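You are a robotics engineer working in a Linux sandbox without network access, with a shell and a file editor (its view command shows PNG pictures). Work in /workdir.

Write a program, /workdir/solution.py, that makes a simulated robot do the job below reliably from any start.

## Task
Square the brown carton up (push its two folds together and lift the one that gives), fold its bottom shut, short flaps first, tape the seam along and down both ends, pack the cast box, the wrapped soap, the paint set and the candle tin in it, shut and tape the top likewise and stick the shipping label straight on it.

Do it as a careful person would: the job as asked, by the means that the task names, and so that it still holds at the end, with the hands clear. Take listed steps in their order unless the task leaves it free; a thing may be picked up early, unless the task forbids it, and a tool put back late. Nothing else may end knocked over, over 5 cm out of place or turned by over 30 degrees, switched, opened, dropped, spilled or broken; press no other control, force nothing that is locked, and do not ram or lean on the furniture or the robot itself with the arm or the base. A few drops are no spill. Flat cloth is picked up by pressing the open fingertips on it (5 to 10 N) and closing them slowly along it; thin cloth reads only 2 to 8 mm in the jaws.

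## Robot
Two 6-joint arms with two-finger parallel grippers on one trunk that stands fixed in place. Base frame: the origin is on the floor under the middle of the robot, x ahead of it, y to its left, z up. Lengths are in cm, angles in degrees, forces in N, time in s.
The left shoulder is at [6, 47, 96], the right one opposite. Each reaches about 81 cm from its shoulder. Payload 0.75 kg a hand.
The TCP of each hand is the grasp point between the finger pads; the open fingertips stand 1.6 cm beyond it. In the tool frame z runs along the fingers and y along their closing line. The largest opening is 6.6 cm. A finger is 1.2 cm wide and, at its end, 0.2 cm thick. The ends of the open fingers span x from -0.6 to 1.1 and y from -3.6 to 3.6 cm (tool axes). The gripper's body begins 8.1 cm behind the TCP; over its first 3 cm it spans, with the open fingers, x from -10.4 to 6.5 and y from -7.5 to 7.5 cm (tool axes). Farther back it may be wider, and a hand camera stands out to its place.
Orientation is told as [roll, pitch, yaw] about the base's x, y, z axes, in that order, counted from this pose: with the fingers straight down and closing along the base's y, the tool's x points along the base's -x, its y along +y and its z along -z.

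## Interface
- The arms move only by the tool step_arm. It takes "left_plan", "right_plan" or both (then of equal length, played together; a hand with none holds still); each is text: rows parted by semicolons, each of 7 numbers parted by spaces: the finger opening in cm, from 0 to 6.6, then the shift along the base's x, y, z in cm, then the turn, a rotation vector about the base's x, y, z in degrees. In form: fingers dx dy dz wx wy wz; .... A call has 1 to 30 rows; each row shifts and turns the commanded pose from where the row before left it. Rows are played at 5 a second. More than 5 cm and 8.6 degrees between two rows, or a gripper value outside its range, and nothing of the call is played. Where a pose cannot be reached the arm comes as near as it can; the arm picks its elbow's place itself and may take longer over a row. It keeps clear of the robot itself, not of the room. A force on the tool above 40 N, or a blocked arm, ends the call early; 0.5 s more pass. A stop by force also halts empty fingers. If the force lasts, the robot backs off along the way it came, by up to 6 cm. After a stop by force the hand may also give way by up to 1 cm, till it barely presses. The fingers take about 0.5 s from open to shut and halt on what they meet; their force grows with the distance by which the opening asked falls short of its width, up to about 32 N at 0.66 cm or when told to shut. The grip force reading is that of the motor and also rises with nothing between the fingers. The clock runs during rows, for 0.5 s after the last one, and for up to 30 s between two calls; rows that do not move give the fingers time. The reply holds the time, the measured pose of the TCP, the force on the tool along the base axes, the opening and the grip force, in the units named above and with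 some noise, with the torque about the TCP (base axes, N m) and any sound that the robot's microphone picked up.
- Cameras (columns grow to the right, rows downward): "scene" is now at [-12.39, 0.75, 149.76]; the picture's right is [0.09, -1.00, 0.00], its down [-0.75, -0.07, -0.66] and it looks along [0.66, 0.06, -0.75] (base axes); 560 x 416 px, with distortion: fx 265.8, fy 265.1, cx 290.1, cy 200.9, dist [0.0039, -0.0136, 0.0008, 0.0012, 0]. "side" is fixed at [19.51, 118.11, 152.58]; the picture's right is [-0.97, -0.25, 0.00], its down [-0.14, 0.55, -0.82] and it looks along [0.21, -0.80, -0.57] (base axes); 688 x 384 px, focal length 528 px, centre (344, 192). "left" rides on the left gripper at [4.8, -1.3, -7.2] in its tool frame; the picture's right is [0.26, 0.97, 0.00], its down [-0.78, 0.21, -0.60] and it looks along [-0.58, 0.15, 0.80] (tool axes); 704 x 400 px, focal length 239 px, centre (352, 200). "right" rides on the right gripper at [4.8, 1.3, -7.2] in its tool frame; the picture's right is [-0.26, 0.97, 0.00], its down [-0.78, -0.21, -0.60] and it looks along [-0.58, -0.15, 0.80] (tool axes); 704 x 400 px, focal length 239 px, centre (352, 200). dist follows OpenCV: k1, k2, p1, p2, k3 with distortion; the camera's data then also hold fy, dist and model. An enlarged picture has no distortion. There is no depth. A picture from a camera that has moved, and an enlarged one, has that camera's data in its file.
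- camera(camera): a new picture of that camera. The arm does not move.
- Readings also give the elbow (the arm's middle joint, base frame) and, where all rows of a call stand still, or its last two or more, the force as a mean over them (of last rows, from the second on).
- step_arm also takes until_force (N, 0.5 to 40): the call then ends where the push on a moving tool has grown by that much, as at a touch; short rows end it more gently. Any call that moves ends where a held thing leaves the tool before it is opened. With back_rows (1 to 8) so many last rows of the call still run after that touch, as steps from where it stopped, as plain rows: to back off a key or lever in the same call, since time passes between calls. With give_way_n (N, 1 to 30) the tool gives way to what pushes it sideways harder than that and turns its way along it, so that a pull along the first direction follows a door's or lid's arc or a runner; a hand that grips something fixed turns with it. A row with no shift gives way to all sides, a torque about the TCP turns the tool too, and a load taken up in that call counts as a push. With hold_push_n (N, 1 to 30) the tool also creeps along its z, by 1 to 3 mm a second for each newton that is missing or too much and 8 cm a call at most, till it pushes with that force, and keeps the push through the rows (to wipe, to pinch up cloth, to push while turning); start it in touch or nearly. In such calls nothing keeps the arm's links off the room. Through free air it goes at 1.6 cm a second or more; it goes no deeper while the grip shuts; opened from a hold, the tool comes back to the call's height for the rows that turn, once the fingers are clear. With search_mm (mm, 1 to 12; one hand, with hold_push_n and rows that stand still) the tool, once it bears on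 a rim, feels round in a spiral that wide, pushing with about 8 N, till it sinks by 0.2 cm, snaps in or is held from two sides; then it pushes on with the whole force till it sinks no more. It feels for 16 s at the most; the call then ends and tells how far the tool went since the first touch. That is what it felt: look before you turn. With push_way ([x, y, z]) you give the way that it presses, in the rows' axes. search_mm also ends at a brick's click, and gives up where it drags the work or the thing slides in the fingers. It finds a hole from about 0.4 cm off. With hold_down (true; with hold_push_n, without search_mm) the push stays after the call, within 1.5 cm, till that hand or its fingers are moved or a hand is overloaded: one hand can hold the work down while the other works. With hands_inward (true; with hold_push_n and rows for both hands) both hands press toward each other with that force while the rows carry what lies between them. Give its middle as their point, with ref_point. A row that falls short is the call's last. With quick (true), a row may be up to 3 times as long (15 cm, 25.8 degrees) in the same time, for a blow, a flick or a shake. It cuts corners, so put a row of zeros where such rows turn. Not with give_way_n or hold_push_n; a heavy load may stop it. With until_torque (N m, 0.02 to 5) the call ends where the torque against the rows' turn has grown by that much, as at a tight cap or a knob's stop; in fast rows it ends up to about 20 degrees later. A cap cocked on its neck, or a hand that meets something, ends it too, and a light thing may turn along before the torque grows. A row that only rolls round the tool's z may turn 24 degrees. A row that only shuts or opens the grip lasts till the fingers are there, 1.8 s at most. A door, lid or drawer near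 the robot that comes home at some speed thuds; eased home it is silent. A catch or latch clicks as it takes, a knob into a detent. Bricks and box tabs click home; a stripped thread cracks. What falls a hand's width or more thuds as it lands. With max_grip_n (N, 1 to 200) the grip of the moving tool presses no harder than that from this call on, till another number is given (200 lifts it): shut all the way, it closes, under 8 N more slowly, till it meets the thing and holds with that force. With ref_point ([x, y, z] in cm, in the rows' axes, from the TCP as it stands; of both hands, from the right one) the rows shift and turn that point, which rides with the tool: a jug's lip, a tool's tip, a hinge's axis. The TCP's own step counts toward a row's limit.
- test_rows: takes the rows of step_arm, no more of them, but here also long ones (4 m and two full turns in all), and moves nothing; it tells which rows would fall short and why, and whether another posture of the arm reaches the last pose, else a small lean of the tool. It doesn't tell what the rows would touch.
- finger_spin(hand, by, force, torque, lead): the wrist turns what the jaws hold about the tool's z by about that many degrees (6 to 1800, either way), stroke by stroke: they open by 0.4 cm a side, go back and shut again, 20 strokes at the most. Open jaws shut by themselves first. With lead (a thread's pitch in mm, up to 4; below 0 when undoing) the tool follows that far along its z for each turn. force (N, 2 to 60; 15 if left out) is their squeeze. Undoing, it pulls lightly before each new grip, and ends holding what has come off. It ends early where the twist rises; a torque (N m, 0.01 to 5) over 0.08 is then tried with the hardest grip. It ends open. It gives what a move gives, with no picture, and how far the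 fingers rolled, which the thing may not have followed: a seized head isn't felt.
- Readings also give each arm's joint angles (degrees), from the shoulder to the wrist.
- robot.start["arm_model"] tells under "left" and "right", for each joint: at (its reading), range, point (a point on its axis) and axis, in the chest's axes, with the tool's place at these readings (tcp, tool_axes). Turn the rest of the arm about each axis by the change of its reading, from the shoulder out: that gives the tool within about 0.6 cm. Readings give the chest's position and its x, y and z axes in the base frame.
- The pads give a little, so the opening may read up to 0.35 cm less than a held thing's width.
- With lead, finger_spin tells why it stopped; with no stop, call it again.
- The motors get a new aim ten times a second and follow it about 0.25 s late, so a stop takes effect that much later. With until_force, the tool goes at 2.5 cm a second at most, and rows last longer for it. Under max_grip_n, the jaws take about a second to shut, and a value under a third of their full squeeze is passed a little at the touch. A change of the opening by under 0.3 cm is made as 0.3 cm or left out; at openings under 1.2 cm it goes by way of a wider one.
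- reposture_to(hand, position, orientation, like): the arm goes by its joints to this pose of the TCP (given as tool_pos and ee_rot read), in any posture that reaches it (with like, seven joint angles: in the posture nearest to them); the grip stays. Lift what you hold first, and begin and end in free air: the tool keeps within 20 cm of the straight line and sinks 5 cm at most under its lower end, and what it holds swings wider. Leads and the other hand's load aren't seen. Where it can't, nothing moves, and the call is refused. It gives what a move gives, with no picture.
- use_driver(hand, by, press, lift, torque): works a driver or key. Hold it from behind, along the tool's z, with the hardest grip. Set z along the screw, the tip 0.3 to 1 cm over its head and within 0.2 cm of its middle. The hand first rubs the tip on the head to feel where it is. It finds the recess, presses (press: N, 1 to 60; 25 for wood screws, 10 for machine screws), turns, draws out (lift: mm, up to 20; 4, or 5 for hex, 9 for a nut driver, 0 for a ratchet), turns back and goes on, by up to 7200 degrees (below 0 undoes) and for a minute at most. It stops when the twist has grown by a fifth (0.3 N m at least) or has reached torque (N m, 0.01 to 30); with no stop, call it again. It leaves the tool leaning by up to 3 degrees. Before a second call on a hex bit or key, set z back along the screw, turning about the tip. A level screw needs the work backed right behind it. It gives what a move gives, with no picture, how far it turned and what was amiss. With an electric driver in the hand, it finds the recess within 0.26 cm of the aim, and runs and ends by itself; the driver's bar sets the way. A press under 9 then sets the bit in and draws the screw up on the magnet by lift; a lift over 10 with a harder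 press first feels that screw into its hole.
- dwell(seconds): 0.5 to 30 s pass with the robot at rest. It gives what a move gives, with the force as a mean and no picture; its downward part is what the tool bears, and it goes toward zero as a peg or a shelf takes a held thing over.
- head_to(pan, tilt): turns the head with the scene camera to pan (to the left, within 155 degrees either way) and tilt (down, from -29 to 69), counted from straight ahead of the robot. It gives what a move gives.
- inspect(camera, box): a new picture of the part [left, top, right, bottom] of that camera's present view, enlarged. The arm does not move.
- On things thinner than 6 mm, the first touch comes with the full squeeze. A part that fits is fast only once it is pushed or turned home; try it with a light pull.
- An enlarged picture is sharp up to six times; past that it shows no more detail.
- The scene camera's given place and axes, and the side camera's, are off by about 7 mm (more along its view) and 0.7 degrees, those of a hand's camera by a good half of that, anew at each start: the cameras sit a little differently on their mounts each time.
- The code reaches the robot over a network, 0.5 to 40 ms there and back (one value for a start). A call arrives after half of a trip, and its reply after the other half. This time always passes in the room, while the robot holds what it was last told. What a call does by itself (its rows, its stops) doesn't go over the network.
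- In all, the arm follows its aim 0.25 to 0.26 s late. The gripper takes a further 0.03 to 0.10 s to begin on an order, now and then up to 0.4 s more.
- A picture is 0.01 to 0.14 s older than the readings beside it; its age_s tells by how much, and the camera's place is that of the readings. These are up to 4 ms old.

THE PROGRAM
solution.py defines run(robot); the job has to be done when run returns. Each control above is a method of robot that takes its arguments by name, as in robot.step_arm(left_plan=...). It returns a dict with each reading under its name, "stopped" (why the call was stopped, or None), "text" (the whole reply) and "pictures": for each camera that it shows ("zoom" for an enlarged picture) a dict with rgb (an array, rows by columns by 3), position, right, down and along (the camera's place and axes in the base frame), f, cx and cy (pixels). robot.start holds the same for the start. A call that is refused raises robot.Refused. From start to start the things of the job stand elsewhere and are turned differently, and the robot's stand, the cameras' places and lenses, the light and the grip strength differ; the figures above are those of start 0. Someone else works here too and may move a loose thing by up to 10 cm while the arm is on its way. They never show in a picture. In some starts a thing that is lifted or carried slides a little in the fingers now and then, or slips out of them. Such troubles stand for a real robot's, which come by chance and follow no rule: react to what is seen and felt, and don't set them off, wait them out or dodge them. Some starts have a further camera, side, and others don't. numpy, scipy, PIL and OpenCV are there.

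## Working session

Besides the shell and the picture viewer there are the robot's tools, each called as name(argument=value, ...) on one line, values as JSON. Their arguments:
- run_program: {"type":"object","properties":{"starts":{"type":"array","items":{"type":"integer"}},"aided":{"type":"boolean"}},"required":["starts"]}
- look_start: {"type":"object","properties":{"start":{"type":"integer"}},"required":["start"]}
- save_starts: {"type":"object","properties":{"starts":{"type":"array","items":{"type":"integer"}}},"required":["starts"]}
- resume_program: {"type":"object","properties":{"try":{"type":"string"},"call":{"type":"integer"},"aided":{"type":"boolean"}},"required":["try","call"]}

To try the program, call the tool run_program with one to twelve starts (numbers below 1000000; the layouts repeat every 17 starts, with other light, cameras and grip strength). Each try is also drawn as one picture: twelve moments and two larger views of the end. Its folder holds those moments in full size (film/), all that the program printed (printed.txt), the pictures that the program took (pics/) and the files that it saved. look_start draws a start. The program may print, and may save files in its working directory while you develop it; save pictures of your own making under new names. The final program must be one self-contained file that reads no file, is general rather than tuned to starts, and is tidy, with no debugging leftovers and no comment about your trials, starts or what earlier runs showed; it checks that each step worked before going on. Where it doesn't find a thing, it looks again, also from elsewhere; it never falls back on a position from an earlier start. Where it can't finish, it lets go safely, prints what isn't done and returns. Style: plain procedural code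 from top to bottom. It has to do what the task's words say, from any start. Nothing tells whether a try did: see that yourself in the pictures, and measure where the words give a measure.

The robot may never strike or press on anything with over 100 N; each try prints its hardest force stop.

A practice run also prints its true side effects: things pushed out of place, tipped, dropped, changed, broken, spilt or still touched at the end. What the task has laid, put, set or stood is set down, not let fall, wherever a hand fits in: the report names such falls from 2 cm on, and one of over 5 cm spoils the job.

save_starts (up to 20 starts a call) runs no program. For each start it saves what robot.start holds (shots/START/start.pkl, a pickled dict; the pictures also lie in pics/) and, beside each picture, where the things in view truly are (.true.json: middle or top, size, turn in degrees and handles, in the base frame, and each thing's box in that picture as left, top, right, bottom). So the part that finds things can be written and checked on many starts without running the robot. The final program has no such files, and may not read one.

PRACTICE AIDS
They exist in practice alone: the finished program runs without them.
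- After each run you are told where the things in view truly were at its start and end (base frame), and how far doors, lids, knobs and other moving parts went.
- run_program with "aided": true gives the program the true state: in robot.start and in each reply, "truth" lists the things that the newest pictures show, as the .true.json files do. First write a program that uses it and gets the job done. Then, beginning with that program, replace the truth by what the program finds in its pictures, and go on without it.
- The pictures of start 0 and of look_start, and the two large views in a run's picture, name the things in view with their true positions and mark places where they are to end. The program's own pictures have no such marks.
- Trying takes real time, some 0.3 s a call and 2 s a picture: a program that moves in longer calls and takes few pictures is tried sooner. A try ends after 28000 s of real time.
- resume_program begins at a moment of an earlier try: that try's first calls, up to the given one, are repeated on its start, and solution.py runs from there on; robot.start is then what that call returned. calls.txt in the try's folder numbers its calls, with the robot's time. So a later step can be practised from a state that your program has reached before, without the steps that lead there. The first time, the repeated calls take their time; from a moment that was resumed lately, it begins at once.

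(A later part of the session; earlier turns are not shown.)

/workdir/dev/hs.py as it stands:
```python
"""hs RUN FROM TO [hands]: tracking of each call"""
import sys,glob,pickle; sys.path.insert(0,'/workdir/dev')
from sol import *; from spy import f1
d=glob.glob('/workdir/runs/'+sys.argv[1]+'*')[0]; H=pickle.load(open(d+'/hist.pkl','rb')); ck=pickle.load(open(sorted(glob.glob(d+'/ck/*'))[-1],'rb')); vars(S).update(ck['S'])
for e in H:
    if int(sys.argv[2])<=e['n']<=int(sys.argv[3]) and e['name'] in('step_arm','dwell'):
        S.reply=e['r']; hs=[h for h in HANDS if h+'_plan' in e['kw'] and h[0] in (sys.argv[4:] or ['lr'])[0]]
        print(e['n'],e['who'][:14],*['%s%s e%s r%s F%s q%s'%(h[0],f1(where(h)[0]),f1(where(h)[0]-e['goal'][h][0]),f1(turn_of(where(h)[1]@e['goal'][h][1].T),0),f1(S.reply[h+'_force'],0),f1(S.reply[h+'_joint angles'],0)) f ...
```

View /workdir/runs/095_start409/film.png

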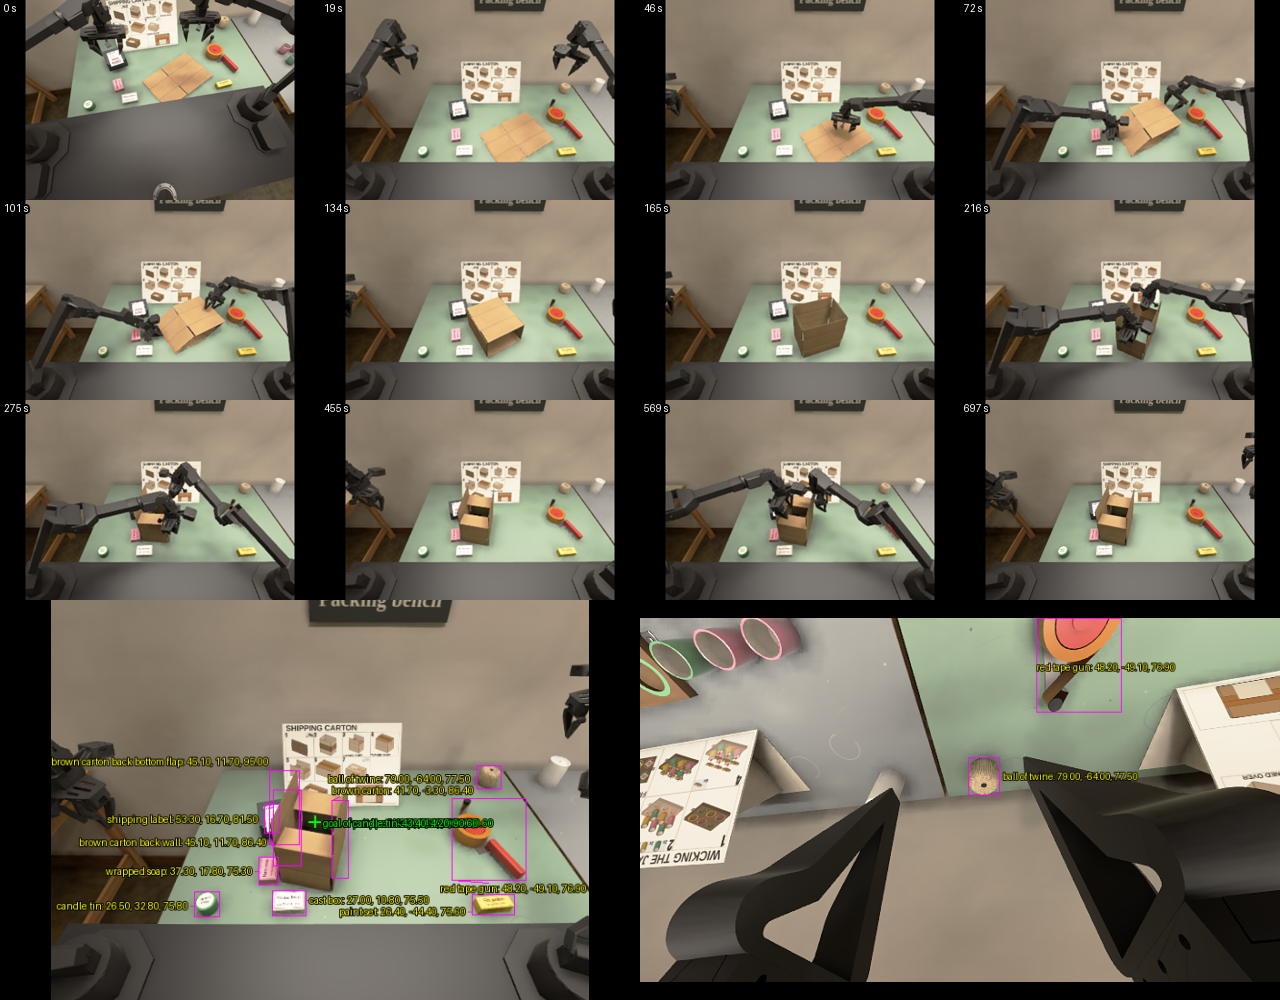

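```bash
cd /workdir && python3 dev/hs.py 095_start409 99 123 | cut -c1-260; sed -n '99,110p' runs/095_start409/calls.txt | cut -c1-260; ls runs/095_start409/my | head -60 | tr '\n' ' '
```

```text
99 crease_short_f l(26.8,-4.2,87.7) e(-0.1,-0.1,0.1) r(-1,-0,-0) F(-4,9,-0) q(63,37,0,67,15,66,-56) r(45.1,-9.8,87.1) e(-0.1,-0.1,-0.6) r(-1,0,0) F(7,6,2) q(42,33,0,76,4,60,-30) lbf=124 rbf=129 lw=90 rw=90 | (32.5,-14.4,86.4) -26 90
100 crease_short_f l(27.3,-4.2,101.8) e(0.4,-0.1,-0.2) r(0,0,-0) F(-6,10,-4) q(63,38,0,38,14,94,-50) r(45.7,-9.3,102.5) e(0.4,0.3,0.5) r(1,-1,0) F(-9,-7,-4) q(42,30,0,52,3,86,-28) lbf=98 rbf=99 lw=90 rw=90 | (32.5,-14.4,86.4) -26 90
101 travel<come_to r(27.1,-55.8,105.0) e(0.1,0.2,1.0) r(-0,-1,-0) F(5,-2,2) q(-22,-25,0,113,-2,92,-28) lbf=98 rbf=99 lw=90 rw=90 | (32.5,-14.4,86.4) -26 90
102 travel<come_to l(41.2,5.5,95.2) e(-0.8,0.2,-2.0) r(2,3,0) F(9,-5,-0) q(33,34,0,68,49,77,-91) lbf=98 rbf=99 lw=90 rw=90 | (32.5,-14.4,86.4) -26 90
103 travel<come_to r(29.9,-19.4,97.7) e(-0.2,-0.3,0.5) r(0,1,-0) F(1,0,3) q(39,-20,0,136,38,30,-60) lbf=98 rbf=99 lw=90 rw=90 | (32.5,-14.4,86.4) -26 90
105 fold_long_flap l(41.3,2.8,97.7) e(0.4,-0.3,1.5) r(-1,-1,-0) F(-4,3,-2) q(36,34,0,64,49,75,-90) r(31.2,-16.8,96.1) e(-0.1,0.0,-0.1) r(-0,-0,-0) F(-4,-3,0) q(42,-13,0,133,41,24,-62) lbf=98 rbf=99 lw=90 rw=90 | (32.5,-14.4,86.4) -26 90
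106 fold_long_flap l(37.1,-5.2,92.4) e(0.3,0.2,2.1) r(-1,-2,-0) F(1,-1,2) q(46,41,0,62,49,64,-87) r(35.2,-8.4,90.0) e(-0.1,-0.1,-0.2) r(-0,-1,-0) F(2,0,2) q(48,9,0,121,57,14,-76) lbf=97 rbf=98 lw=90 rw=90 | (35.5,-8.2,86.4) -26 90
107 fold_long_flap l(40.8,1.5,103.8) e(0.6,-0.5,-0.4) r(-0,0,1) F(0,-0,-3) q(37,34,0,53,47,81,-80) r(31.8,-15.0,101.8) e(0.0,0.3,0.0) r(0,-0,0) F(0,1,-5) q(44,-15,0,123,25,32,-44) lbf=97 rbf=98 lw=90 rw=90 | (36.4,-4.9,86.4) -29 90
108 travel<park l(26.8,55.7,105.5) e(-0.2,-0.3,1.5) r(1,-0,-2) F(4,2,3) q(-22,-25,0,112,2,92,-23) r(27.1,-55.9,104.6) e(0.1,0.1,0.6) r(-0,-0,0) F(1,0,-5) q(-22,-24,0,114,-2,92,-28)  | (36.4,-4.9,86.4) -29 90
112 travel<come_to l(30.4,8.4,100.1) e(-0.4,0.7,-0.3) r(1,1,1) F(-3,4,-3) q(49,14,0,82,22,78,-71) r(41.2,-12.4,95.2) e(-0.3,-0.4,-0.7) r(-1,1,-0) F(-8,-9,-2) q(47,54,0,24,-8,124,-22) lbf=97 rbf=98 lw=90 | (36.4,-4.9,86.4) -29 90
114 shift_carton<b l(30.5,8.1,97.0) e(-0.2,0.4,3.1) r(1,1,0) F(-0,-1,2) q(49,16,0,85,23,72,-73) r(41.9,-11.6,93.7) e(-8.4,-8.7,-0.2) r(-0,1,-0) F(-3,-4,2) q(47,60,0,14,-8,127,-23) fbf=4 lbf=97 rbf=98 lw=87 rw=87 | (36.9,-4.2,86.4) -26 90
115 jaws<shift_car l(30.4,8.2,96.6) e(-0.1,0.0,-0.3) r(0,0,-0) F(-3,4,-1) q(49,16,0,86,23,72,-73) fbf=4 lbf=97 rbf=98 lw=87 rw=87 | (37.0,-4.2,86.4) -26 90
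116 jaws<shift_car r(41.9,-11.5,93.1) e(-0.0,0.1,-0.6) r(-1,-0,-0) F(1,0,1) q(47,61,0,14,-8,126,-22) lbf=97 rbf=98 lw=87 rw=87 | (37.8,-4.0,86.4) -23 90
117 shift_carton<b l(30.1,6.5,94.1) e(-0.3,-0.1,-0.9) r(1,1,-0) F(-2,3,-0) q(51,19,0,87,23,68,-73) r(48.6,-4.9,93.3) e(-1.4,-1.2,-1.7) r(-1,0,-1) F(0,2,0) q(44,62,0,9,0,104,-22) lbf=97 rbf=98 lw=92 rw=92 | (42.7,-2.9,88.1) -12 97
118 shift_carton<b l(26.8,-5.2,92.4) e(-0.2,0.0,-1.4) r(1,1,-0) F(1,-1,2) q(62,35,0,64,18,69,-51) r(49.9,-4.5,93.6) e(2.0,8.3,-0.3) r(-6,6,-6) F(27,24,15) q(42,64,0,6,5,102,-25) lbf=97 rbf=98 lw=92 rw=92 | (43.1,-3.2,88.0) -10 96
119 jaws<shift_car l(26.8,-5.1,92.1) e(-0.2,0.1,-1.7) r(1,0,-0) F(2,-1,3) q(62,35,0,64,18,69,-51) r(50.0,-4.6,93.6) e(2.0,8.2,-0.3) r(-6,6,-6) F(27,24,13) q(42,64,0,6,5,102,-25) lbf=97 rbf=98 lw=87 rw=87 | (41.4,-2.5,88.3) -12 97
120 shift_carton<b l(27.3,-5.6,100.1) e(0.3,-0.4,-0.2) r(-0,-0,0) F(-2,3,-3) q(62,34,0,50,18,81,-47) r(50.1,-6.8,93.4) e(2.2,6.0,-6.9) r(-8,9,-3) F(28,23,10) q(40,64,0,6,7,106,-29) lbf=97 rbf=98 lw=87 rw=87 | (41.9,-3.7,86.5) -9 90
121 travel<park l(26.8,56.1,105.6) e(-0.2,0.1,1.6) r(1,-1,-1) F(-1,0,0) q(-23,-25,0,112,2,91,-23) r(34.0,-84.8,119.0) e(7.0,-28.8,15.0) r(-2,-25,16) F(-3,5,-5) q(-63,39,0,2,26,127,-65)  | (41.9,-3.8,86.4) -9 90
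99 217.7 s step_arm
100 220.0 s step_arm
101 224.4 s step_arm
102 226.8 s step_arm
103 230.5 s step_arm
104 230.5 s inspect
105 231.9 s step_arm
106 236.9 s step_arm
107 239.4 s step_arm
108 244.0 s step_arm
109 244.0 s inspect
110 244.7 s inspect
002_s_aim_head-begin.pkl 002_s_aim_head-begin.png 004_z_calibrate-drive.pkl 004_z_calibrate-drive.png 005_z_calibrate-drive.pkl 005_z_calibrate-drive.png 007_z_calibrate-drive.pkl 007_z_calibrate-drive.png 008_z_calibrate-drive.pkl 008_z_calibrate-drive.png 010_z_calibrate-drive.pkl 010_z_calibrate-drive.png 011_z_calibrate-drive.pkl 011_z_calibrate-drive.png 013_z_calibrate-drive.pkl 013_z_calibrate-drive.png 014_z_calibrate-drive.pkl 014_z_calibrate-drive.png 016_z_calibrate-drive.pkl 016_z_calibrate-drive.png 017_z_calibrate-drive.pkl 017_z_calibrate-drive.png 019_z_calibrate-drive.pkl 019_z_calibrate-drive.png 020_z_calibrate-drive.pkl 020_z_calibrate-drive.png 022_z_calibrate-drive.pkl 022_z_calibrate-drive.png 023_z_calibrate-drive.pkl 023_z_calibrate-drive.png 025_z_calibrate-drive.pkl 025_z_calibrate-drive.png 026_z_calibrate-drive.pkl 026_z_calibrate-drive.png 028_z_named-view.pkl 028_z_named-view.png 029_z_named-view.pkl 029_z_named-view.png 030_z_named-view.pkl 030_z_named-view.png 031_z_named-view.pkl 031_z_named-view.png 039_z_named-view.pkl 039_z_named-view.png 047_z_named-view.pkl 047_z_named-view.png 052_z_named-view.pkl 052_z_named-view.png 067_z_named-view.pkl 067_z_named-view.png 076_z_named-view.pkl 076_z_named-view.png 078_z_named-view.pkl 078_z_named-view.png 079_z_named-view.pkl 079_z_named-view.png 081_z_named-view.pkl 081_z_named-view.png 089_z_named-view.pkl 089_z_named-view.png 
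```

```bash
cd /workdir && awk '/== 7 /{f=1} f' runs/095_start350/log.txt | cut -c1-220 | head -150
```

```text
315 == 7 shutting and taping the top  t=718 wall=1557
315   chose [ 33.  -16.5 160. ] room 0.9
318   carton [ 31.7   -2.62 179.88] [-0.4  -0.27 -0.12] 0.89 fbf=90 lbf=90 ktf=-60 lw=88 rw=88 | (32.1,-10.0,79.0) -180 90
320 pinched r e(-0.2,-0.1,-0.2) F(2,2,7) w0.2 fbf=90 kbf=90 lbf=90 lw=88 rw=88 | (32.1,-10.0,79.0) -180 90
321 shifted r e(-0.3,0.1,-0.2) F(5,5,-5) w0.2 fbf=90 kbf=90 lbf=90 lw=88 rw=88 | (30.6,-23.1,79.0) 160 90
325   carton [ 32.72 -16.3  159.75] [-0.5  -0.29 -0.25] 0.97 0 -61 0  | (30.6,-23.2,79.0) 160 90
326   chose [ 32.72 -16.3  159.75] room 0.7
329   carton [ 32.46 -16.3  158.88] [-0.76 -0.29 -1.12] 0.68 lbf=90 ktf=-60 lw=88 rw=88 | (30.6,-23.2,79.0) 160 90
331 130 l e(0.1,0.7,-0.9) F(6,-15,1) r e(-0.5,-0.2,0.5) F(-8,-2,4) fbf=90 kbf=90 lbf=90 ltf=128 rtf=140 lw=88 rw=88 | (30.5,-23.3,79.0) 161 90
334   ! crease_short_flaps<fold_shut row 1 (right hand): the held thing left the tool; the comman 
335 creased l e(-0.0,0.0,0.0) F(-0,3,-1) w3.1 r e(-0.0,-0.0,0.0) F(-3,-1,-0) w1.3 fbf=90 kbf=90 lbf=90 ltf=166 rtf=143 lw=88 rw=88 | (30.2,-23.2,79.0) 160 90
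337   ! crease_short_flaps<fold_shut  ['left hand out of reach, approached as far as the arm can: row 3 (row 3: joint 2 at its end (1 is at the shoulder); short by 0.8 cm and 0.0 degrees)']
341   carton [ 33.02 -16.04 157.25] [-0.65 -0.23 -0.75] 0.97 fbf=90 kbf=90 ktf=-60 ltf=99 rtf=85 rw=88 | (30.8,-22.9,79.0) 158 90
343 right l(35.7,-8.7,82.3) e(0.1,-0.2,-0.1) F(-3,7,2) r(32.8,-17.6,84.4) e(0.6,0.2,1.6) F(-2,1,19) fbf=90 kbf=90 lbf=90 ftf=91 ktf=-30 ltf=99 rtf=94 lw=88 | (30.9,-23.3,79.0) 160 90
344 long l(33.5,-15.6,84.4) e(0.2,-0.9,1.6) F(6,-7,14) r(32.7,-17.6,84.4) e(0.6,0.3,1.6) F(-1,1,22) fbf=90 kbf=90 lbf=90 ftf=91 ktf=90 ltf=100 rtf=94 lw=88 | (30.9,-23.3,79.0) 160 90
348 held l(25.8,-13.6,84.5) e(0.1,0.0,1.9) F(1,-5,8) w3.2 fbf=90 kbf=90 ftf=89 ktf=87 ltf=99 rtf=90 lw=88 rw=88 | (30.9,-23.3,79.0) 160 90
349   carton [ 32.66 -16.36 159.69] [-0.86 -0.25 -0.31] 0.76 fbf=90 kbf=90 lbf=90 ftf=90 ktf=88 ltf=99 lw=88 rw=88 | (30.9,-23.3,79.0) 160 90
352   again tape gun [ 43.68 -59.28  13.43] err [-1.02 -0.28  0.43] 0.97
355 gun r e(0.2,0.0,-0.1) F(-2,0,4) w2.2 fbf=90 kbf=90 lbf=90 ftf=90 ktf=88 ltf=99 lw=88
358 saw0.68 true (-37.5,33.6,0.7) -est (-0.9,-0.9,0.1) dR (-9,-3,-0) slip (-6,-3,0) (0.3,0.0,0.1)
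361 saw0.76 true (-14.1,1.7,2.1) -est (0.0,-0.6,-0.3) dR (-8,-3,-0) slip (-6,-3,1) (0.3,-0.0,0.0)
363 pre true (-13.7,-0.3,-5.3) -est (-0.1,-0.5,-0.3) dR (-8,-3,-0) T0.02 C (0.9,0.2,0.3) s
364   ! stroke<start_strip  ['heard: rip, snap, rip']
364 (-9.1,-2.2,4) true (-12.4,-0.4,-2.8) -est (-1.9,-0.8,-0.4) dR (-6,-3,5) T1.04 C (0.9,0.2,0.3) rsr
365   ! stroke<start_strip  ['heard: rip']
365 (-9.3,0.5,7) true (-11.9,-0.7,0.4) -est (-1.9,-0.7,-0.3) dR (-8,-3,5) T0.51 C (0.9,0.2,0.3) r
366 (-11,3.2,8) true (-11.1,-0.9,2.9) -est (-0.4,-0.8,-0.5) dR (-3,-3,1) T0.01 C (0.9,0.2,0.3) 
367 saw0.74 true (-11.1,-0.9,3.0) -est (-0.0,-0.8,0.1) dR (-3,-3,1) slip (-5,-3,2) (0.7,-0.1,0.1)
370   ! stroke<start_strip  ['heard: rip']
370 (-9.3,-0.8,8) true (-8.1,-0.1,1.2) -est (0.7,0.4,0.1) dR (-4,-7,-0) T-0.13 C (0.9,0.2,0.3) r
371   ! stroke<along_seam  ['heard: rip']
371 (-4,np.float64(-0.8475762256363282),9) true (-2.6,0.4,1.1) -est (1.0,0.7,0.1) dR (-4,-7,-1) T-0.15 C (0.9,0.2,0.3) r
374   carton [ 32.7  -16.36 159.27] [-0.82 -0.25 -0.73] 0.92 kbf=90 ftf=90 ktf=90 ltf=99 rtf=90 lw=88 rw=88 | (30.9,-23.3,79.0) 160 90
375 saw0.75 true (-2.8,0.5,1.1) -est (-0.1,-0.5,-0.1) dR (-4,-7,-1) slip (-5,-7,-0) (0.6,-0.1,-0.0)
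376   ! stroke<along_seam  ['heard: rip, rip']
376 (3.5,np.float64(-0.6667643570589632),9) true (3.8,0.4,1.2) -est (0.2,0.7,-0.1) dR (-4,-11,-1) T-0.08 C (0.8,0.2,0.7) rr
377 saw0.81 true (3.8,0.4,1.2) -est (-0.1,-0.4,-0.2) dR (-4,-11,-1) slip (-3,-10,-1) (0.5,-0.1,-0.1)
378   ! stroke<along_seam  ['heard: rip']
378 (10.9,np.float64(-0.5580054820657494),9) true (11.0,-1.1,1.2) -est (-0.1,-0.5,-0.2) dR (-3,-10,-1) T-0.05 C (0.8,0.2,0.7) r
380 pinned l e(-0.3,-0.4,1.6) F(5,-6,14) kbf=90 lbf=90 ftf=90 ktf=90 ltf=99 rtf=90 lw=88 | (30.9,-23.3,79.0) 160 90
382 (13.9,1.5,75) true (14.2,-0.8,2.1) -est (-0.2,-0.7,-0.6) dR (-2,-9,-2) T-0.49 C (0.8,0.2,0.7) 
383 saw0.66 true (14.2,-0.8,2.1) -est (-0.4,-0.3,0.5) dR (-2,-9,-2) slip (-0,-10,-3) (0.8,-0.0,-0.1)
384 near true (13.8,-0.8,-0.4) -est (-0.4,-0.2,0.6) dR (-3,-10,-2) T-0.39 C (0.8,0.2,0.7) 
385   ! stroke<end_strip  ['heard: rip']
385 (10.6,-3.6,68) true (12.9,0.1,-3.8) -est (0.9,1.3,-1.2) dR (3,-16,-7) T-0.27 C (0.8,0.2,0.7) r
386   ! stroke<end_strip  ['heard: snap']
386 (16,8,35) true (16.7,-0.3,7.9) -est (-0.2,-0.4,0.1) dR (4,-11,-3) T-0.16 C (0.8,0.2,0.7) s
395   gun [ 44.08 -57.2   11.26] err [-1.02 -0.3  -0.74] 0.98 [ 44.44 -57.7   38.72] 0.71
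397   carton [ 32.74 -16.36 159.27] [-0.78 -0.25 -0.73] 0.93 95 90 90 ftf=90 ltf=99 | (30.9,-23.3,79.0) 160 90
397   carton [ 32.76 -16.42 159.08] [-0.76 -0.31 -0.92] 0.84 95 50 90 ftf=90 ltf=99 | (30.9,-23.3,79.0) 160 90
397   carton [ 32.76 -16.3  159.21] [-0.76 -0.19 -0.79] 0.84 95 90 50 ftf=90 ltf=99 | (30.9,-23.3,79.0) 160 90
397   carton [ 33.2  -15.22 159.08] [-0.32  0.89 -0.92] 0.75 95 50 50 ftf=90 ltf=99 | (30.9,-23.3,79.0) 160 90
397   carton [ 32.74 -16.36 159.27] [-0.78 -0.25 -0.73] 0.96 95 10 10 ftf=90 ltf=99 | (30.9,-23.3,79.0) 160 90
399   tape [0.73 0.71 0.69 0.67 0.65 0.63 0.6  0.56 0.53 0.49 0.45] [0.27 0.28 0.29 0.25 0.22]
399   chose [ 32.74 -16.36 159.27] room 0.7
401   carton [ 32.86 -16.36 159.27] [-0.66 -0.25 -0.73] 0.96 fbf=90 kbf=90 ftf=90 ktf=90 ltf=99 rtf=90 lw=88 rw=88 | (30.9,-23.3,79.0) 160 90
403 right l(35.9,-8.5,82.0) e(0.2,0.0,-0.4) F(-3,6,2) r(33.1,-17.5,84.5) e(0.9,0.4,1.7) F(-3,-2,20) fbf=90 kbf=90 lbf=90 ftf=90 ktf=90 ltf=99 rtf=90 lw=88 | (31.0,-23.1,79.0) 159 90
404 long l(33.7,-15.4,84.4) e(0.4,-0.5,1.6) F(4,-5,12) r(33.1,-17.5,84.4) e(1.0,0.4,1.6) F(-2,-1,21) fbf=90 kbf=90 lbf=90 ftf=90 ktf=90 ltf=99 rtf=90 lw=88 | (31.0,-23.1,79.0) 159 90
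408 held l(25.7,-13.7,84.4) e(-0.0,-0.1,1.8) F(-1,-5,14) w3.1 fbf=90 kbf=90 ftf=90 ktf=90 ltf=99 rtf=92 lw=88 rw=88 | (31.0,-23.1,79.0) 159 90
409   carton [ 32.84 -16.22 159.35] [-0.9  -0.26  0.35] 0.74 fbf=90 kbf=90 ftf=90 ktf=90 ltf=99 rtf=92 lw=88 rw=88 | (31.0,-23.1,79.0) 159 90
412   again tape gun [ 44.08 -57.2   11.89] err [-1.02 -0.3  -0.11] 0.97
415 gun r e(0.1,0.3,0.0) F(-2,-1,4) w2.2 fbf=90 kbf=90 lbf=90 ftf=90 ktf=90 ltf=99 lw=88
418 saw0.76 true (-36.8,32.6,0.3) -est (-0.9,-0.5,-0.1) dR (-3,-1,-1) slip (-1,-2,1) (0.1,0.0,0.0)
421 saw0.76 true (-13.9,1.0,1.8) -est (-0.0,-0.8,-0.4) dR (-2,-2,-0) slip (0,-2,1) (0.2,0.0,-0.1)
423 pre true (-13.5,-0.6,-4.9) -est (0.2,-0.9,-0.2) dR (-2,-1,-0) T0.11 C (0.8,0.3,0.6) s
424   ! stroke<start_strip  ['heard: rip, snap, rip']
424 (-9.1,-2.2,4) true (-12.5,-0.3,-3.0) -est (-2.1,-0.8,-0.5) dR (-1,-2,6) T1.10 C (0.8,0.3,0.6) rsr
425   ! stroke<start_strip  ['heard: rip']
425 (-9.3,0.5,7) true (-12.1,-0.7,0.2) -est (-2.0,-0.7,-0.4) dR (-3,-2,6) T0.65 C (0.8,0.3,0.6) r
426 (-11,3.2,8) true (-10.9,-0.7,2.7) -est (-0.3,-0.5,-0.6) dR (-2,-2,1) T-0.05 C (0.8,0.3,0.6) 
427 saw0.74 true (-10.9,-0.7,2.7) -est (-0.1,-0.6,-0.1) dR (-2,-2,1) slip (-1,-2,1) (0.7,-0.0,-0.1)
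430   ! stroke<start_strip  ['heard: rip']
430 (-9.3,-0.8,8) true (-8.7,-0.2,1.2) -est (0.5,0.4,0.0) dR (-1,-6,-1) T-0.19 C (0.8,0.3,0.6) r
431   ! stroke<along_seam  ['heard: rip, rip']
431 (-4,np.float64(-0.7724025797657645),9) true (-3.6,0.0,1.1) -est (0.5,0.3,-0.1) dR (-0,-6,-1) T-0.11 C (0.8,0.3,0.6) rr
434   carton [ 32.84 -16.22 159.11] [-0.78 -0.31 -0.89] 0.93 kbf=90 ftf=90 ktf=90 ltf=99 rtf=92 lw=88 rw=88 | (31.0,-23.1,79.0) 160 90
435 saw0.77 true (-3.3,0.1,1.1) -est (0.2,-0.8,-0.1) dR (-1,-5,-2) slip (-1,-6,0) (0.6,-0.1,-0.2)
436   ! stroke<along_seam  ['heard: rip']
436 (3.5,np.float64(-0.6344814601714119),9) true (3.2,0.3,1.1) -est (0.0,0.4,-0.2) dR (-3,-8,-1) T-0.03 C (0.8,0.3,0.9) r
437 saw0.79 true (3.2,0.3,1.1) -est (-0.1,-0.5,-0.3) dR (-3,-8,-1) slip (-1,-9,-0) (0.5,-0.1,-0.2)
438   ! stroke<along_seam  ['heard: rip, rip']
438 (10.9,np.float64(-0.5330084372430661),9) true (10.6,0.1,1.2) -est (0.1,0.6,-0.1) dR (-1,-12,-1) T0.01 C (0.8,0.3,0.9) rr
440 pinned l e(-0.3,-0.4,1.6) F(1,1,13) kbf=90 lbf=90 ftf=90 ktf=90 ltf=99 rtf=92 lw=88 | (31.0,-23.1,79.0) 160 90
442 (13.9,1.5,75) true (14.0,0.2,2.3) -est (-0.3,0.3,-0.5) dR (0,-11,-1) T-0.51 C (0.8,0.3,0.9) 
443 saw0.67 true (14.0,0.2,2.3) -est (-0.2,-0.5,-0.7) dR (0,-11,-1) slip (1,-11,1) (0.5,0.0,-0.3)
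444 near true (13.7,-0.7,-1.3) -est (-0.2,-0.5,-0.6) dR (-0,-10,-1) T-0.22 C (0.8,0.3,0.9) 
445   ! stroke<end_strip  ['heard: rip, rip']
445 (10.6,-3.6,68) true (12.7,-0.7,-4.1) -est (0.8,0.4,-2.0) dR (2,-14,-5) T-0.02 C (0.8,0.3,0.9) rr
446   ! stroke<end_strip  ['heard: rip, snap']
446 (16,8,35) true (16.9,-1.0,7.4) -est (0.1,-0.9,-0.6) dR (2,-10,-1) T-0.17 C (0.9,0.2,0.9) rs
455   gun [ 44.44 -56.7   10.31] err [-0.96 -0.3   0.31] 0.95 [ 44.6  -57.    33.27] 0.69
457   carton [ 32.94 -16.22 159.11] [-0.78 -0.21 -0.89] 0.93 95 90 90 ftf=90 | (31.1,-23.2,79.0) 160 90
457   carton [ 32.98 -16.28 159.3 ] [-0.74 -0.27 -0.7 ] 0.84 95 50 90 ftf=90 | (31.1,-23.2,79.0) 160 90
457   carton [ 33.   -16.16 159.3 ] [-0.72 -0.15 -0.7 ] 0.85 95 90 50 ftf=90 | (31.1,-23.2,79.0) 160 90
457   carton [ 33.48 -15.04 159.3 ] [-0.24  0.97 -0.7 ] 0.74 95 50 50 ftf=90 | (31.1,-23.2,79.0) 160 90
457   carton [ 32.98 -16.22 159.11] [-0.74 -0.21 -0.89] 0.96 95 10 10 ftf=90 | (31.1,-23.2,79.0) 160 90
459   tape [0.73 0.71 0.69 0.68 0.65 0.63 0.61 0.57 0.54 0.49 0.45] [0.26 0.27 0.29 0.23 0.23]
459   chose [ 32.98 -16.22 159.11] room 0.9
461   carton [ 32.98 -16.22 159.11] [-0.74 -0.21 -0.89] 0.96 fbf=90 kbf=90 ftf=90 ktf=90 ltf=99 rtf=91 lw=88 rw=88 | (31.1,-23.2,79.0) 160 90
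463 right l(36.1,-8.6,82.2) e(0.1,-0.2,-0.2) F(-3,5,2) r(33.2,-17.3,84.4) e(0.9,0.4,1.6) F(-1,2,20) fbf=90 kbf=90 lbf=90 ftf=90 ktf=90 ltf=99 rtf=91 lw=88 | (31.1,-23.1,79.0) 160 90
464 long l(33.8,-15.4,84.4) e(0.2,-0.7,1.6) F(1,-2,11) r(33.2,-17.3,84.4) e(0.8,0.4,1.6) F(-1,1,23) fbf=90 kbf=90 lbf=90 ftf=90 ktf=90 ltf=99 rtf=91 lw=88 | (31.1,-23.1,79.0) 160 90
468 held l(26.1,-13.5,84.3) e(0.1,-0.0,1.7) F(-2,-3,14) w3.1 fbf=90 kbf=90 ftf=91 ktf=90 ltf=99 rtf=93 lw=88 rw=88 | (31.1,-23.1,79.0) 160 90
469   carton [ 32.96 -16.16 159.34] [-0.76 -0.25 -0.66] 0.76 fbf=90 kbf=90 lbf=90 ftf=91 ktf=90 ltf=99 lw=88 rw=88 | (31.1,-23.1,79.0) 160 90
472   again tape gun [ 44.38 -56.7    9.83] err [-1.02 -0.3  -0.17] 0.98
475 gun r e(0.3,0.1,-0.1) F(-3,1,2) w2.2 fbf=90 kbf=90 lbf=90 ftf=91 ktf=90 ltf=99 lw=88
478 saw0.75 true (-37.7,32.2,0.9) -est (-1.0,-0.8,0.4) dR (-8,-3,-1) slip (-4,-2,-0) (0.4,-0.0,0.1)
481 saw0.78 true (-13.6,1.4,1.6) -est (-0.7,-0.9,-0.6) dR (-6,-2,-0) slip (-5,-3,-1) (-0.0,-0.0,0.0)
483 pre true (-14.2,-0.2,-5.4) -est (-0.5,-0.6,-0.5) dR (-6,-3,-0) T-0.04 C (0.9,0.1,0.7) rs
484   ! stroke<start_strip  ['heard: rip, snap, rip']
484 (-9.1,-2.2,4) true (-12.5,-0.5,-3.3) -est (-2.5,-0.8,-0.7) dR (-6,-2,5) T0.72 C (0.9,0.1,0.7) rsr
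485   ! stroke<start_strip  ['heard: rip']
485 (-9.3,0.5,7) true (-12.3,-0.5,-0.1) -est (-2.5,-0.8,-0.6) dR (-6,-2,5) T0.49 C (0.9,0.1,0.7) r
486 (-11,3.2,8) true (-11.9,-1.1,2.6) -est (-1.1,-0.9,-0.7) dR (-3,-3,1) T-0.05 C (0.9,0.1,0.7) 
487 saw0.77 true (-11.9,-1.1,2.6) -est (0.1,-0.8,-0.1) dR (-3,-3,1) slip (-4,-3,3) (0.5,-0.1,0.0)
490   ! stroke<start_strip  ['heard: rip']
490 (-9.3,-0.8,8) true (-8.5,-0.1,1.2) -est (0.5,0.6,-0.0) dR (-5,-6,0) T-0.10 C (0.9,0.1,0.7) r
491   ! stroke<along_seam  ['heard: rip, rip']
491 (-4,np.float64(-0.6867885895991293),9) true (-3.1,0.1,1.1) -est (0.7,0.5,-0.1) dR (-4,-6,-0) T-0.08 C (0.9,0.1,0.7) rr
494   carton [ 32.96 -16.22 159.11] [-0.86 -0.21 -0.89] 0.93 kbf=90 ftf=91 ktf=90 ltf=99 rtf=93 rw=88 | (31.2,-23.2,79.0) 160 90
495 saw0.78 true (-2.9,0.1,1.2) -est (0.2,-0.7,-0.1) dR (-3,-6,-1) slip (-5,-6,1) (0.6,-0.1,-0.0)
496   ! stroke<along_seam  ['heard: rip, rip']
496 (3.5,np.float64(-0.671589278560927),9) true (4.0,0.1,1.2) -est (0.4,0.3,-0.0) dR (-2,-10,-1) T-0.06 C (0.9,0.2,0.9) rr
497 saw0.81 true (4.0,0.1,1.2) -est (-0.0,-0.7,-0.1) dR (-2,-10,-1) slip (-4,-10,-0) (0.6,-0.0,-0.1)
498   ! stroke<along_seam  ['heard: rip']
498 (10.9,np.float64(-0.6445416858031308),9) true (10.8,-1.1,1.2) -est (-0.2,-0.4,-0.1) dR (-3,-10,-1) T0.05 C (0.9,0.2,0.9) r
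500 pinned l e(-0.2,-0.4,1.6) F(4,-4,12) kbf=90 lbf=90 ftf=90 ktf=90 ltf=99 rtf=92 lw=88 | (31.2,-23.2,79.0) 160 90
502 (13.9,1.5,75) true (14.4,-0.8,2.2) -est (-0.2,-0.6,-0.5) dR (-2,-9,-2) T-0.50 C (0.9,0.2,0.9) 
503 saw0.67 true (14.4,-0.8,2.2) -est (-0.5,-0.6,0.6) dR (-2,-9,-2) slip (-1,-10,-3) (0.7,-0.0,-0.1)
504 near true (13.8,-1.0,-0.3) -est (-0.4,-0.5,0.6) dR (-2,-9,-2) T-0.41 C (0.9,0.2,0.9) 
505   ! stroke<end_strip  ['heard: rip, rip']
505 (10.6,-3.6,68) true (12.8,0.8,-3.9) -est (0.9,2.0,-1.3) dR (6,-19,-6) T-0.26 C (0.9,0.2,0.9) rr
506   ! stroke<end_strip  ['heard: snap']
506 (16,8,35) true (16.5,0.1,7.9) -est (-0.1,0.3,0.0) dR (5,-13,-2) T-0.16 C (0.9,0.2,0.9) s
515   gun [ 44.26 -56.76  10.08] err [-0.94 -0.36  0.08] 0.96 [ 44.54 -57.3   38.17] 0.70
517   carton [ 33.06 -16.22 159.3 ] [-0.76 -0.21 -0.7 ] 0.94 95 90 90 ftf=90 | (31.2,-23.2,79.0) 160 90
517   carton [ 33.02 -16.28 158.92] [-0.8  -0.27 -1.08] 0.84 95 50 90 ftf=90 | (31.2,-23.2,79.0) 160 90
517   carton [ 33.06 -16.16 159.3 ] [-0.76 -0.15 -0.7 ] 0.84 95 90 50 ftf=90 | (31.2,-23.2,79.0) 160 90
517   carton [ 33.54 -15.04 159.11] [-0.28  0.97 -0.89] 0.74 95 50 50 ftf=90 | (31.2,-23.2,79.0) 160 90
517   carton [ 33.02 -16.22 159.11] [-0.8  -0.21 -0.89] 0.96 95 10 10 ftf=90 | (31.2,-23.2,79.0) 160 90
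519   tape [0.74 0.71 0.69 0.68 0.65 0.63 0.61 0.58 0.54 0.49 0.45] [0.26 0.28 0.27 0.23 0.24]
519   chose [ 33.02 -16.22 159.11] room 0.9
521   carton [ 33.06 -16.22 158.92] [-0.76 -0.21 -1.08] 0.97 fbf=90 kbf=90 ftf=90 ktf=90 ltf=99 rtf=91 lw=88 rw=88 | (31.2,-23.2,79.0) 160 90
523 right l(36.2,-8.3,82.5) e(0.2,0.1,0.1) F(-4,6,2) r(33.2,-17.3,84.4) e(0.8,0.4,1.6) F(-0,0,20) fbf=90 kbf=90 lbf=90 ftf=90 ktf=90 ltf=99 rtf=91 lw=88 | (31.3,-23.0,79.0) 159 90
524 long l(33.7,-15.2,84.4) e(0.1,-0.5,1.6) F(6,-9,15) r(33.2,-17.3,84.4) e(0.7,0.5,1.6) F(-2,1,21) fbf=90 kbf=90 ftf=90 ktf=90 ltf=99 rtf=92 lw=88 rw=88 | (31.2,-23.0,79.0) 159 90
528 held l(25.8,-13.5,84.3) e(-0.2,0.0,1.7) F(-2,-2,12) w3.1 fbf=90 kbf=90 ftf=91 ktf=90 ltf=99 rtf=93 lw=88 rw=88 | (31.3,-23.0,79.0) 159 90
529   carton [ 33.12 -16.16 159.9 ] [-0.92 -0.3   0.9 ] 0.76 fbf=90 kbf=90 ftf=91 ktf=90 ltf=99 rtf=93 lw=88 rw=88 | (31.3,-23.0,79.0) 159 90
532   again tape gun [ 44.12 -56.68   9.2 ] err [-1.08 -0.28 -0.8 ] 0.96
535 gun r e(0.0,-0.1,-0.4) F(-2,1,3) w2.0 fbf=90 kbf=90 lbf=90 ftf=91 ktf=90 ltf=99 lw=88
538 saw0.74 true (-37.4,32.7,1.8) -est (-1.3,0.0,0.1) dR (-5,-6,-1) slip (-4,-7,2) (0.1,-0.1,0.5)
541 saw0.77 true (-13.7,1.5,2.2) -est (-0.7,-0.7,-0.6) dR (-7,-7,-1) slip (-6,-7,-2) (-0.1,-0.0,0.6)
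```

```bash
cd /workdir && grep -n "def shut_and_tape" -B42 -A40 dev/src/80_tape.py; for s in 350 408 410 412 413 415 417 419 422 424; do echo "$s: $(grep -E 'carton.* 95 (90 90|10 10|50 90|90 50)|tape \[' runs/095_start$s/log.txt | sed -E 's/^ *([0-9]+) +carton \[.*\] \[.*\] ([0-9.]+) 95 ([0-9]+) ([0-9]+).*/\3,\4:\2/; s/^ *[0-9]+ +tape.*/|/' | tr '\n' ' ')"; done; cat /tmp/ov.py
```

```text
215-    try:
216-        ends[0] = start_strip()
217-        if astride:
218-            lift(4, "left")
219-            S.width["left"] = OPEN
220-            move(left=(spot(S.carton, 4, -14, S.flaps["hinge"] + 7), lean(S.carton[2] + 110, 42)))
221-        follow_carton()
222-        for us in ALONG_SEAM[1:]:
223-            see_gun()
224-            along_seam(us)
225-        if astride:
226-            pin_carton()
227-        ends[1] = end_strip()
228-    except Snag:
229-        log('SNAG')  #dev
230-        back_off({"right": 10 * UP})
231-    lift(6, "left")
232-    S.busy = set()
233-    park("left")
234-    lay_gun_down()
235-    if np.hypot(*(S.places["tape gun"] - S.gun_rest)[:2]) > 3.5 or abs(wrap(S.places["tape gun"][2] - S.gun_rest[2])) > 22:
236-        take_gun(astray=True)
237-        lay_gun_down()
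238-    return ends
239-
240-
241-def tape_seen(hinge):
242-    """Which spots along the seam are more orange than the card beside them, and which down the near end differ from it."""
243-    top = hinge + 0.55
244-    picture = zoom(spot(S.carton, 2, 0, top - 2), 14)
245-    image = np.log(cv2.GaussianBlur(picture["rgb"].astype(np.float32), (0, 0), 1.5) + 4)
246-
247-    def contrast(u, z):
248-        lines = [pixels_at(picture, grid((u,), np.linspace(*vs, 12), (z,)), S.carton[None]) for vs in ((-1.7, 1.7), (-4.6, -3.2), (3.2, 4.6))]
249-        middle, left, right = (np.median(cv2.remap(image, *line, cv2.INTER_LINEAR)[0], axis=0) for line in lines)
250-        return middle - (left + right) / 2
251-
252-    log('  tape', np.array([contrast(u, top) @ (1, 0, -1) for u in np.linspace(-10, 10, 11)]), np.array([np.abs(contrast(11.3, top - d)).max() for d in (1.5, 2.5, 3.5, 4.5, 5.5)]))  #dev
253-    return ([contrast(u, top) @ (1, 0, -1) > 0.28 for u in np.linspace(-10, 10, 15)]
254-            + [np.abs(contrast(11.3, top - down)).max() > 0.055 for down in (1.5, 2.5)])
255-
256-
257:def shut_and_tape(room_of):
258-    """Fold the upper flaps shut and tape them, again where the tape has gaps."""
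259-    ends = np.zeros(2, bool)
260-    for _ in range(4):
261-        if S.flaps["left"] == S.flaps["right"] == 90:
262-            S.width["left"] = OPEN
263-            come_to_carton(lambda place: {"left": shifted(pinning(place), 7 * UP)})
264-            pin_carton()
265-            S.busy = {"left"}
266-        else:
267-            fold_shut(room_of)
268-        ends |= tape_seam()
269-        see_carton({"left": 50}, {"right": 50}, {"left": 50, "right": 50}, {"left": 10, "right": 10})
270-        taped = all(tape_seen(S.flaps["hinge"]))
271-        if S.flaps["left"] == S.flaps["right"] == 90 and ends.all() and taped:
272-            return
273-    if min(S.flaps["left"], S.flaps["right"]) < 90:
274-        raise Trouble("the tape does not hold the flaps")
275-    S.doubts.append("the tape may have gaps")
276-
277-
350: 90,90:0.94 50,90:0.86 90,50:0.84 10,10:0.89 | | 90,90:0.93 50,90:0.84 90,50:0.84 10,10:0.96 | 90,90:0.93 50,90:0.84 90,50:0.85 10,10:0.96 | 90,90:0.94 50,90:0.84 90,50:0.84 10,10:0.96 | 90,90:0.94 50,90:0.85 90,50:0.86 10,10:0.96 | 
408: 90,90:0.95 50,90:0.88 90,50:0.91 10,10:0.80 | | 90,90:0.92 50,90:0.85 90,50:0.89 10,10:0.85 | 90,90:0.89 
410: 90,90:0.96 50,90:0.86 90,50:0.85 10,10:0.90 | | 90,90:0.98 50,90:0.89 90,50:0.89 10,10:0.95 | 90,90:0.94 
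412: 90,90:0.96 50,90:0.88 90,50:0.86 10,10:0.89 | | 90,90:0.98 50,90:0.89 90,50:0.88 10,10:0.97 | 90,90:0.93 
413: 90,90:0.96 50,90:0.86 90,50:0.85 10,10:0.88 | | 90,90:0.98 50,90:0.90 90,50:0.88 10,10:0.97 | 90,90:0.99 50,90:0.90 90,50:0.89 10,10:0.96 | 90,90:0.96 
415: 90,90:0.97 50,90:0.88 90,50:0.88 10,10:0.91 | | 90,90:0.98 50,90:0.89 90,50:0.88 10,10:0.98 | 90,90:0.98 50,90:0.89 90,50:0.88 10,10:0.99 | 90,90:0.98 50,90:0.89 90,50:0.88 10,10:0.99 | 90,90:0.98 50,90:0.89 90,50:0.88 10,10:0.98 | 90,90:0.95 
417: 90,90:0.96 50,90:0.88 90,50:0.86 10,10:0.90 | | 90,90:0.98 50,90:0.90 90,50:0.88 10,10:0.95 | 90,90:0.92 
419: 90,90:0.94 50,90:0.86 90,50:0.83 10,10:0.88 | | 90,90:0.98 50,90:0.89 90,50:0.86 10,10:0.97 | 90,90:0.98 50,90:0.88 90,50:0.87 10,10:0.97 | 90,90:0.95 
422: 90,90:0.97 50,90:0.89 90,50:0.86 10,10:0.91 | | 90,90:0.99 50,90:0.90 90,50:0.89 10,10:0.97 | 90,90:0.93 
424: 90,90:0.97 50,90:0.89 90,50:0.88 10,10:0.89 | | 90,90:0.99 50,90:0.90 90,50:0.87 10,10:0.96 | 90,90:0.93 
"""ov.py RUN pic:flapsleft:flapsright ... : locate carton in a final run's picture (uncalibrated camera)"""
import sys,json; sys.path.insert(0,'/workdir/dev')
import sol; from sol import *
np.set_printoptions(precision=1,suppress=True)
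def pic(run,n):
    f='/workdir/runs/%s/pics/%03d_zoom'%(run,n); j=json.load(open(f+'.json'))
    p={k:(np.array(v) if isinstance(v,list) else v) for k,v in j.items()}
    p['rgb']=cv2.imread(f+'.png')[...,::-1].copy(); return corrected(p,np.zeros(6))
S.table_tone=np.array([-0.08,-0.18,5.25])
if __name__=='__main__':
  run=sys.argv[1]; outs=[]
  for a in sys.argv[2:]:
    n,l,r,sh=map(int,a.split(':')); p=pic(run,n); sol.zoom=lambda *a:p
    P=named((0,0,0),0); P['colours'][P['colours']==list(COLOURS).index('dark')]=255
    shape=carton_shape(dict(hinge=UPRIGHT,short=sh,left=l,right=r))
    place,fit=locate(P,shape,np.array([39,-7,155.]),12,25); print(n,place,'%.2f'%fit)
```

```bash
cd /workdir && sed -n 1,135p dev/src/40_see.py
```

```text
# ---------------------------------------------------------------- finding things
COLOURS = {  # logarithms of red to green, blue to green and brightness, each against those of the table top
    "table": [(0, 0, 0), (-0.02, -0.05, -0.4), (-0.03, -0.08, -0.8)],
    "white": [(0.09, 0.15, 0.3), (0.05, 0.13, 0.05), (0.11, 0.04, -0.3)],
    "pink": [(0.13, 0.22, 0.05), (0.27, 0.2, 0.1), (0.43, 0.17, -0.4)],
    "yellow": [(0.12, -0.39, 0.2), (0.06, -0.25, 0.05), (0.23, -0.69, -0.6)],
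    "green": [(-0.27, -0.24, -0.5), (-0.2, -0.15, -0.1)],
    "brown": [(0.34, -0.17, 0), (0.16, -0.15, 0), (0.33, -0.24, -0.6), (0.35, -0.25, -1.2)],
    "orange": [(0.43, -0.48, -0.6), (0.38, -0.45, -0.1), (0.65, -0.4, -0.5)],
    "red": [(0.85, 0, -0.9), (1.05, 0, -0.7), (0.7, 0.05, -0.5)],
    "dark": [(0.08, 0.08, -1.0), (0.07, 0.17, -0.7), (0.12, 0.1, -1.6), (0.22, -0.15, -2.0)]}
MISTAKEN = {"pink": "white", "yellow": "brown orange", "orange": "yellow", "brown": "orange"}  # in glare, shade or print


def cuboid(length, width, bottom, top, u=0, v=0):
    return grid((u - length / 2, u + length / 2), (v - width / 2, v + width / 2), (bottom, top))


def drum(radius, bottom, top, u=0, v=0):
    return np.array([(u + radius * np.cos(a), v + radius * np.sin(a), z)
                     for a in np.arange(24) * np.pi / 12 for z in (bottom, top)])


GOODS = {"wrapped soap": (7.8, 5.2, 2.6), "paint set": (9.2, 3.4, 3.2), "cast box": (8.4, 5.4, 3.0),
         "candle tin": (5.4, 5.4, 3.7)}
SHAPES = {  # a shape is a list of convex parts, each with its colour
    name: [(colour, cuboid(*GOODS[name][:2], z, TABLE + GOODS[name][2])) for z in (TABLE, TABLE + GOODS[name][2])]
    for name, colour in (("wrapped soap", "pink"), ("paint set", "yellow"), ("cast box", "white"))}
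SHAPES["candle tin"] = [("white", drum(2.25, 77.7, 77.7)), ("green", drum(2.7, TABLE, 77.7))]
SHAPES["feeder"] = [("white", cuboid(11.4, 7.6, 81.5, 81.5, u=-2.6)), ("dark", cuboid(11.6, 11.8, TABLE, 81.4))]
GUN_PARTS = [("red", drum(3.7, 2.6, 2.6, 3.8, 0.75)), ("orange", drum(5.45, -2.5, 2.4, 3.8, 0.75)),
             ("red", cuboid(13, 2.1, -1.6, 1.6, -8.8, -1.72))]  # hub, roll and handle; x runs toward the roller, z along it
SHAPES["tape gun"] = [(colour, corners + (TABLE + 2.9) * UP) for colour, corners in GUN_PARTS]
OVERTURNED_GUN = [("white", np.array([(15, 4.4, 79.6), (5, -3.7, 79.6), (-4.1, -2.2, 79.6), (-4.9, 2.6, 79.6), (14.3, 5.6, 79.6)]))]
OVERTURNED_GUN += [(colour, corners * (1, -1, 1) + z * UP) for (colour, corners), z in zip(GUN_PARTS, (76.7, 76.8, 76.1))]
FOOTPRINTS = {name: [(0, 0, *size)] for name, size in GOODS.items()}  # u, v, length, width, height
FOOTPRINTS["feeder"] = [(0, 0, 12, 11.8, 7.5), (-6, 0, 4.6, 7.6, 7.5)]
FOOTPRINTS["tape gun"] = [(3.8, 0.75, 10.4, 10.4, 5.8), (-8.8, -1.72, 13, 2.4, 4.6), (11.5, -3.5, 7.6, 5.6, 5.6)]
CUBE = cuboid(6, 6, -3, 3)
RING = [point for t in np.linspace(-0.7, 0.7, 5) for side in (-1, 1) for point in ((t, side), (side, t))]
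DOUBTED, IGNORED = (0.4, 0.5), (0.4, 0.1)  # the value and the weight that hidden points have in a fit


def named(point, radius):
    """An enlarged picture with its colours named."""
    picture = zoom(np.array(point, float), radius)
    image = np.log(cv2.GaussianBlur(picture["rgb"].astype(np.float32), (0, 0), 1) + 8)
    tones = np.dstack([image[..., 0] - image[..., 1], image[..., 2] - image[..., 1], image[..., 1]])
    greenish = tones[(tones[..., 1] < -0.08) & (tones[..., 2] > 4.4)]
    if len(greenish) > 1000:
        greenish = greenish[greenish[:, 0] < np.percentile(greenish[:, 0], 10) + 0.05]
        if np.median(greenish[:, 0]) < 0.03:
            S.table_tone = np.median(greenish, axis=0)
    names, samples = zip(*[(i, tone) for i, kind in enumerate(COLOURS.values()) for tone in kind])
    weights = np.float32([1, 1, 0.22])
    gaps = [((tones - np.float32(S.table_tone + tone)) * weights) ** 2 @ ONES for tone in samples]
    picture["colours"] = np.array(names, np.uint8)[np.argmin(gaps, axis=0)]
    picture["colours"][picture["rgb"].min(axis=2) > 245] = list(COLOURS).index("white")
    picture["bare"] = cv2.morphologyEx(np.uint8(picture["colours"] == 0) & (tones[..., 2] > S.table_tone[2] - 0.6),
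                                       cv2.MORPH_OPEN, np.ones((5, 5)))
    picture["slopes"] = slopes(picture)
    return picture


def view(point, radius, shown=None):
    """A picture in which the robot has no colour, nor has what it holds, but for the load of one hand."""
    picture = named(point, radius)
    hide(picture, grid((-5, 17.9), (-65, 65), (83,)))
    for h in HANDS:
        tip, axes = where(h)
        points = hand_points((tip, axes), opening(h))
        forearm = np.vstack([tip - 21 * axes[:, 2] + CUBE, S.reply[h + "_elbow"] + CUBE])
        loads = [tip + load @ axes.T for load in S.load[h] if h != shown]
        for part in (points[:16][0::2], points[:16][1::2], points[16:], forearm, *loads):
            hide(picture, part)
    return picture


def view_things(point, radius):
    """A view in which the standing carton hides what lies behind it."""
    picture = view(point, radius)
    for _, corners in carton_shape(S.flaps) if S.standing else ():
        hide(picture, placed(corners, S.carton))
    return picture


def outline(picture, points):
    return cv2.convexHull(np.float32(project(picture, points)))[:, 0]


def hide(picture, points):
    cv2.fillConvexPoly(picture["colours"], np.int32(outline(picture, points)), 255)


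def frames(places):
    """Places (x, y, heading) as matrices of three axes and an origin; such matrices stay as they are."""
    places = np.asarray(places, float)
    if places.shape[-1] == 4:
        return places
    x, y, heading = np.moveaxis(places, -1, 0)
    c, s = cos_sin(heading)
    return np.moveaxis(np.array([[c, -s, 0 * c, x], [s, c, 0 * c, y], [0 * c, 0 * c, 0 * c + 1, 0 * c]]), (0, 1), (-2, -1))


def placed(points, place):
    frame = frames(place)
    return points @ frame[:, :3].T + frame[:, 3]


def pixels_at(picture, points, places):
    """Where points of a shape appear for each of many places: two tables, of columns and of rows."""
    seen = np.float32(picture["axes"].T @ (frames(places) - np.outer(picture["eye"], (0, 0, 0, 1))))
    x, y, z = (seen[:, i] @ np.float32([*points.T, np.ones(len(points))]) for i in range(3))
    return [side / z * np.float32(picture["f"]) + np.float32(picture[c]) for side, c in ((x, "cx"), (y, "cy"))]


def inner_points(picture, shape, place):
    """For each part, points in it that no earlier part of another colour covers."""
    parts = []
    for i, (colour, corners) in enumerate(shape):
        points = np.random.default_rng(0).dirichlet(np.full(len(corners), 1.2 / len(corners)), 80) @ corners
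        points += 0.06 * (corners.mean(axis=0) - points)
        for other, cover in shape[:i]:
            if other != colour:
                points = points[depth_in(picture, placed(cover, place), placed(points, place)) < 0]
        parts.append((colour, points))
    return parts


def rim_points(picture, shape, place):
    """Points just inside and just outside the outline of a shape of one colour."""
    points, ways = edge_points(picture, shape, place, inner=False)
    points, ways = placed(points[::3], place), ways[::3]
    pixels, scale = project(picture, points), picture["f"] / np.linalg.norm(points[0] - picture["eye"])
    parts = []
```

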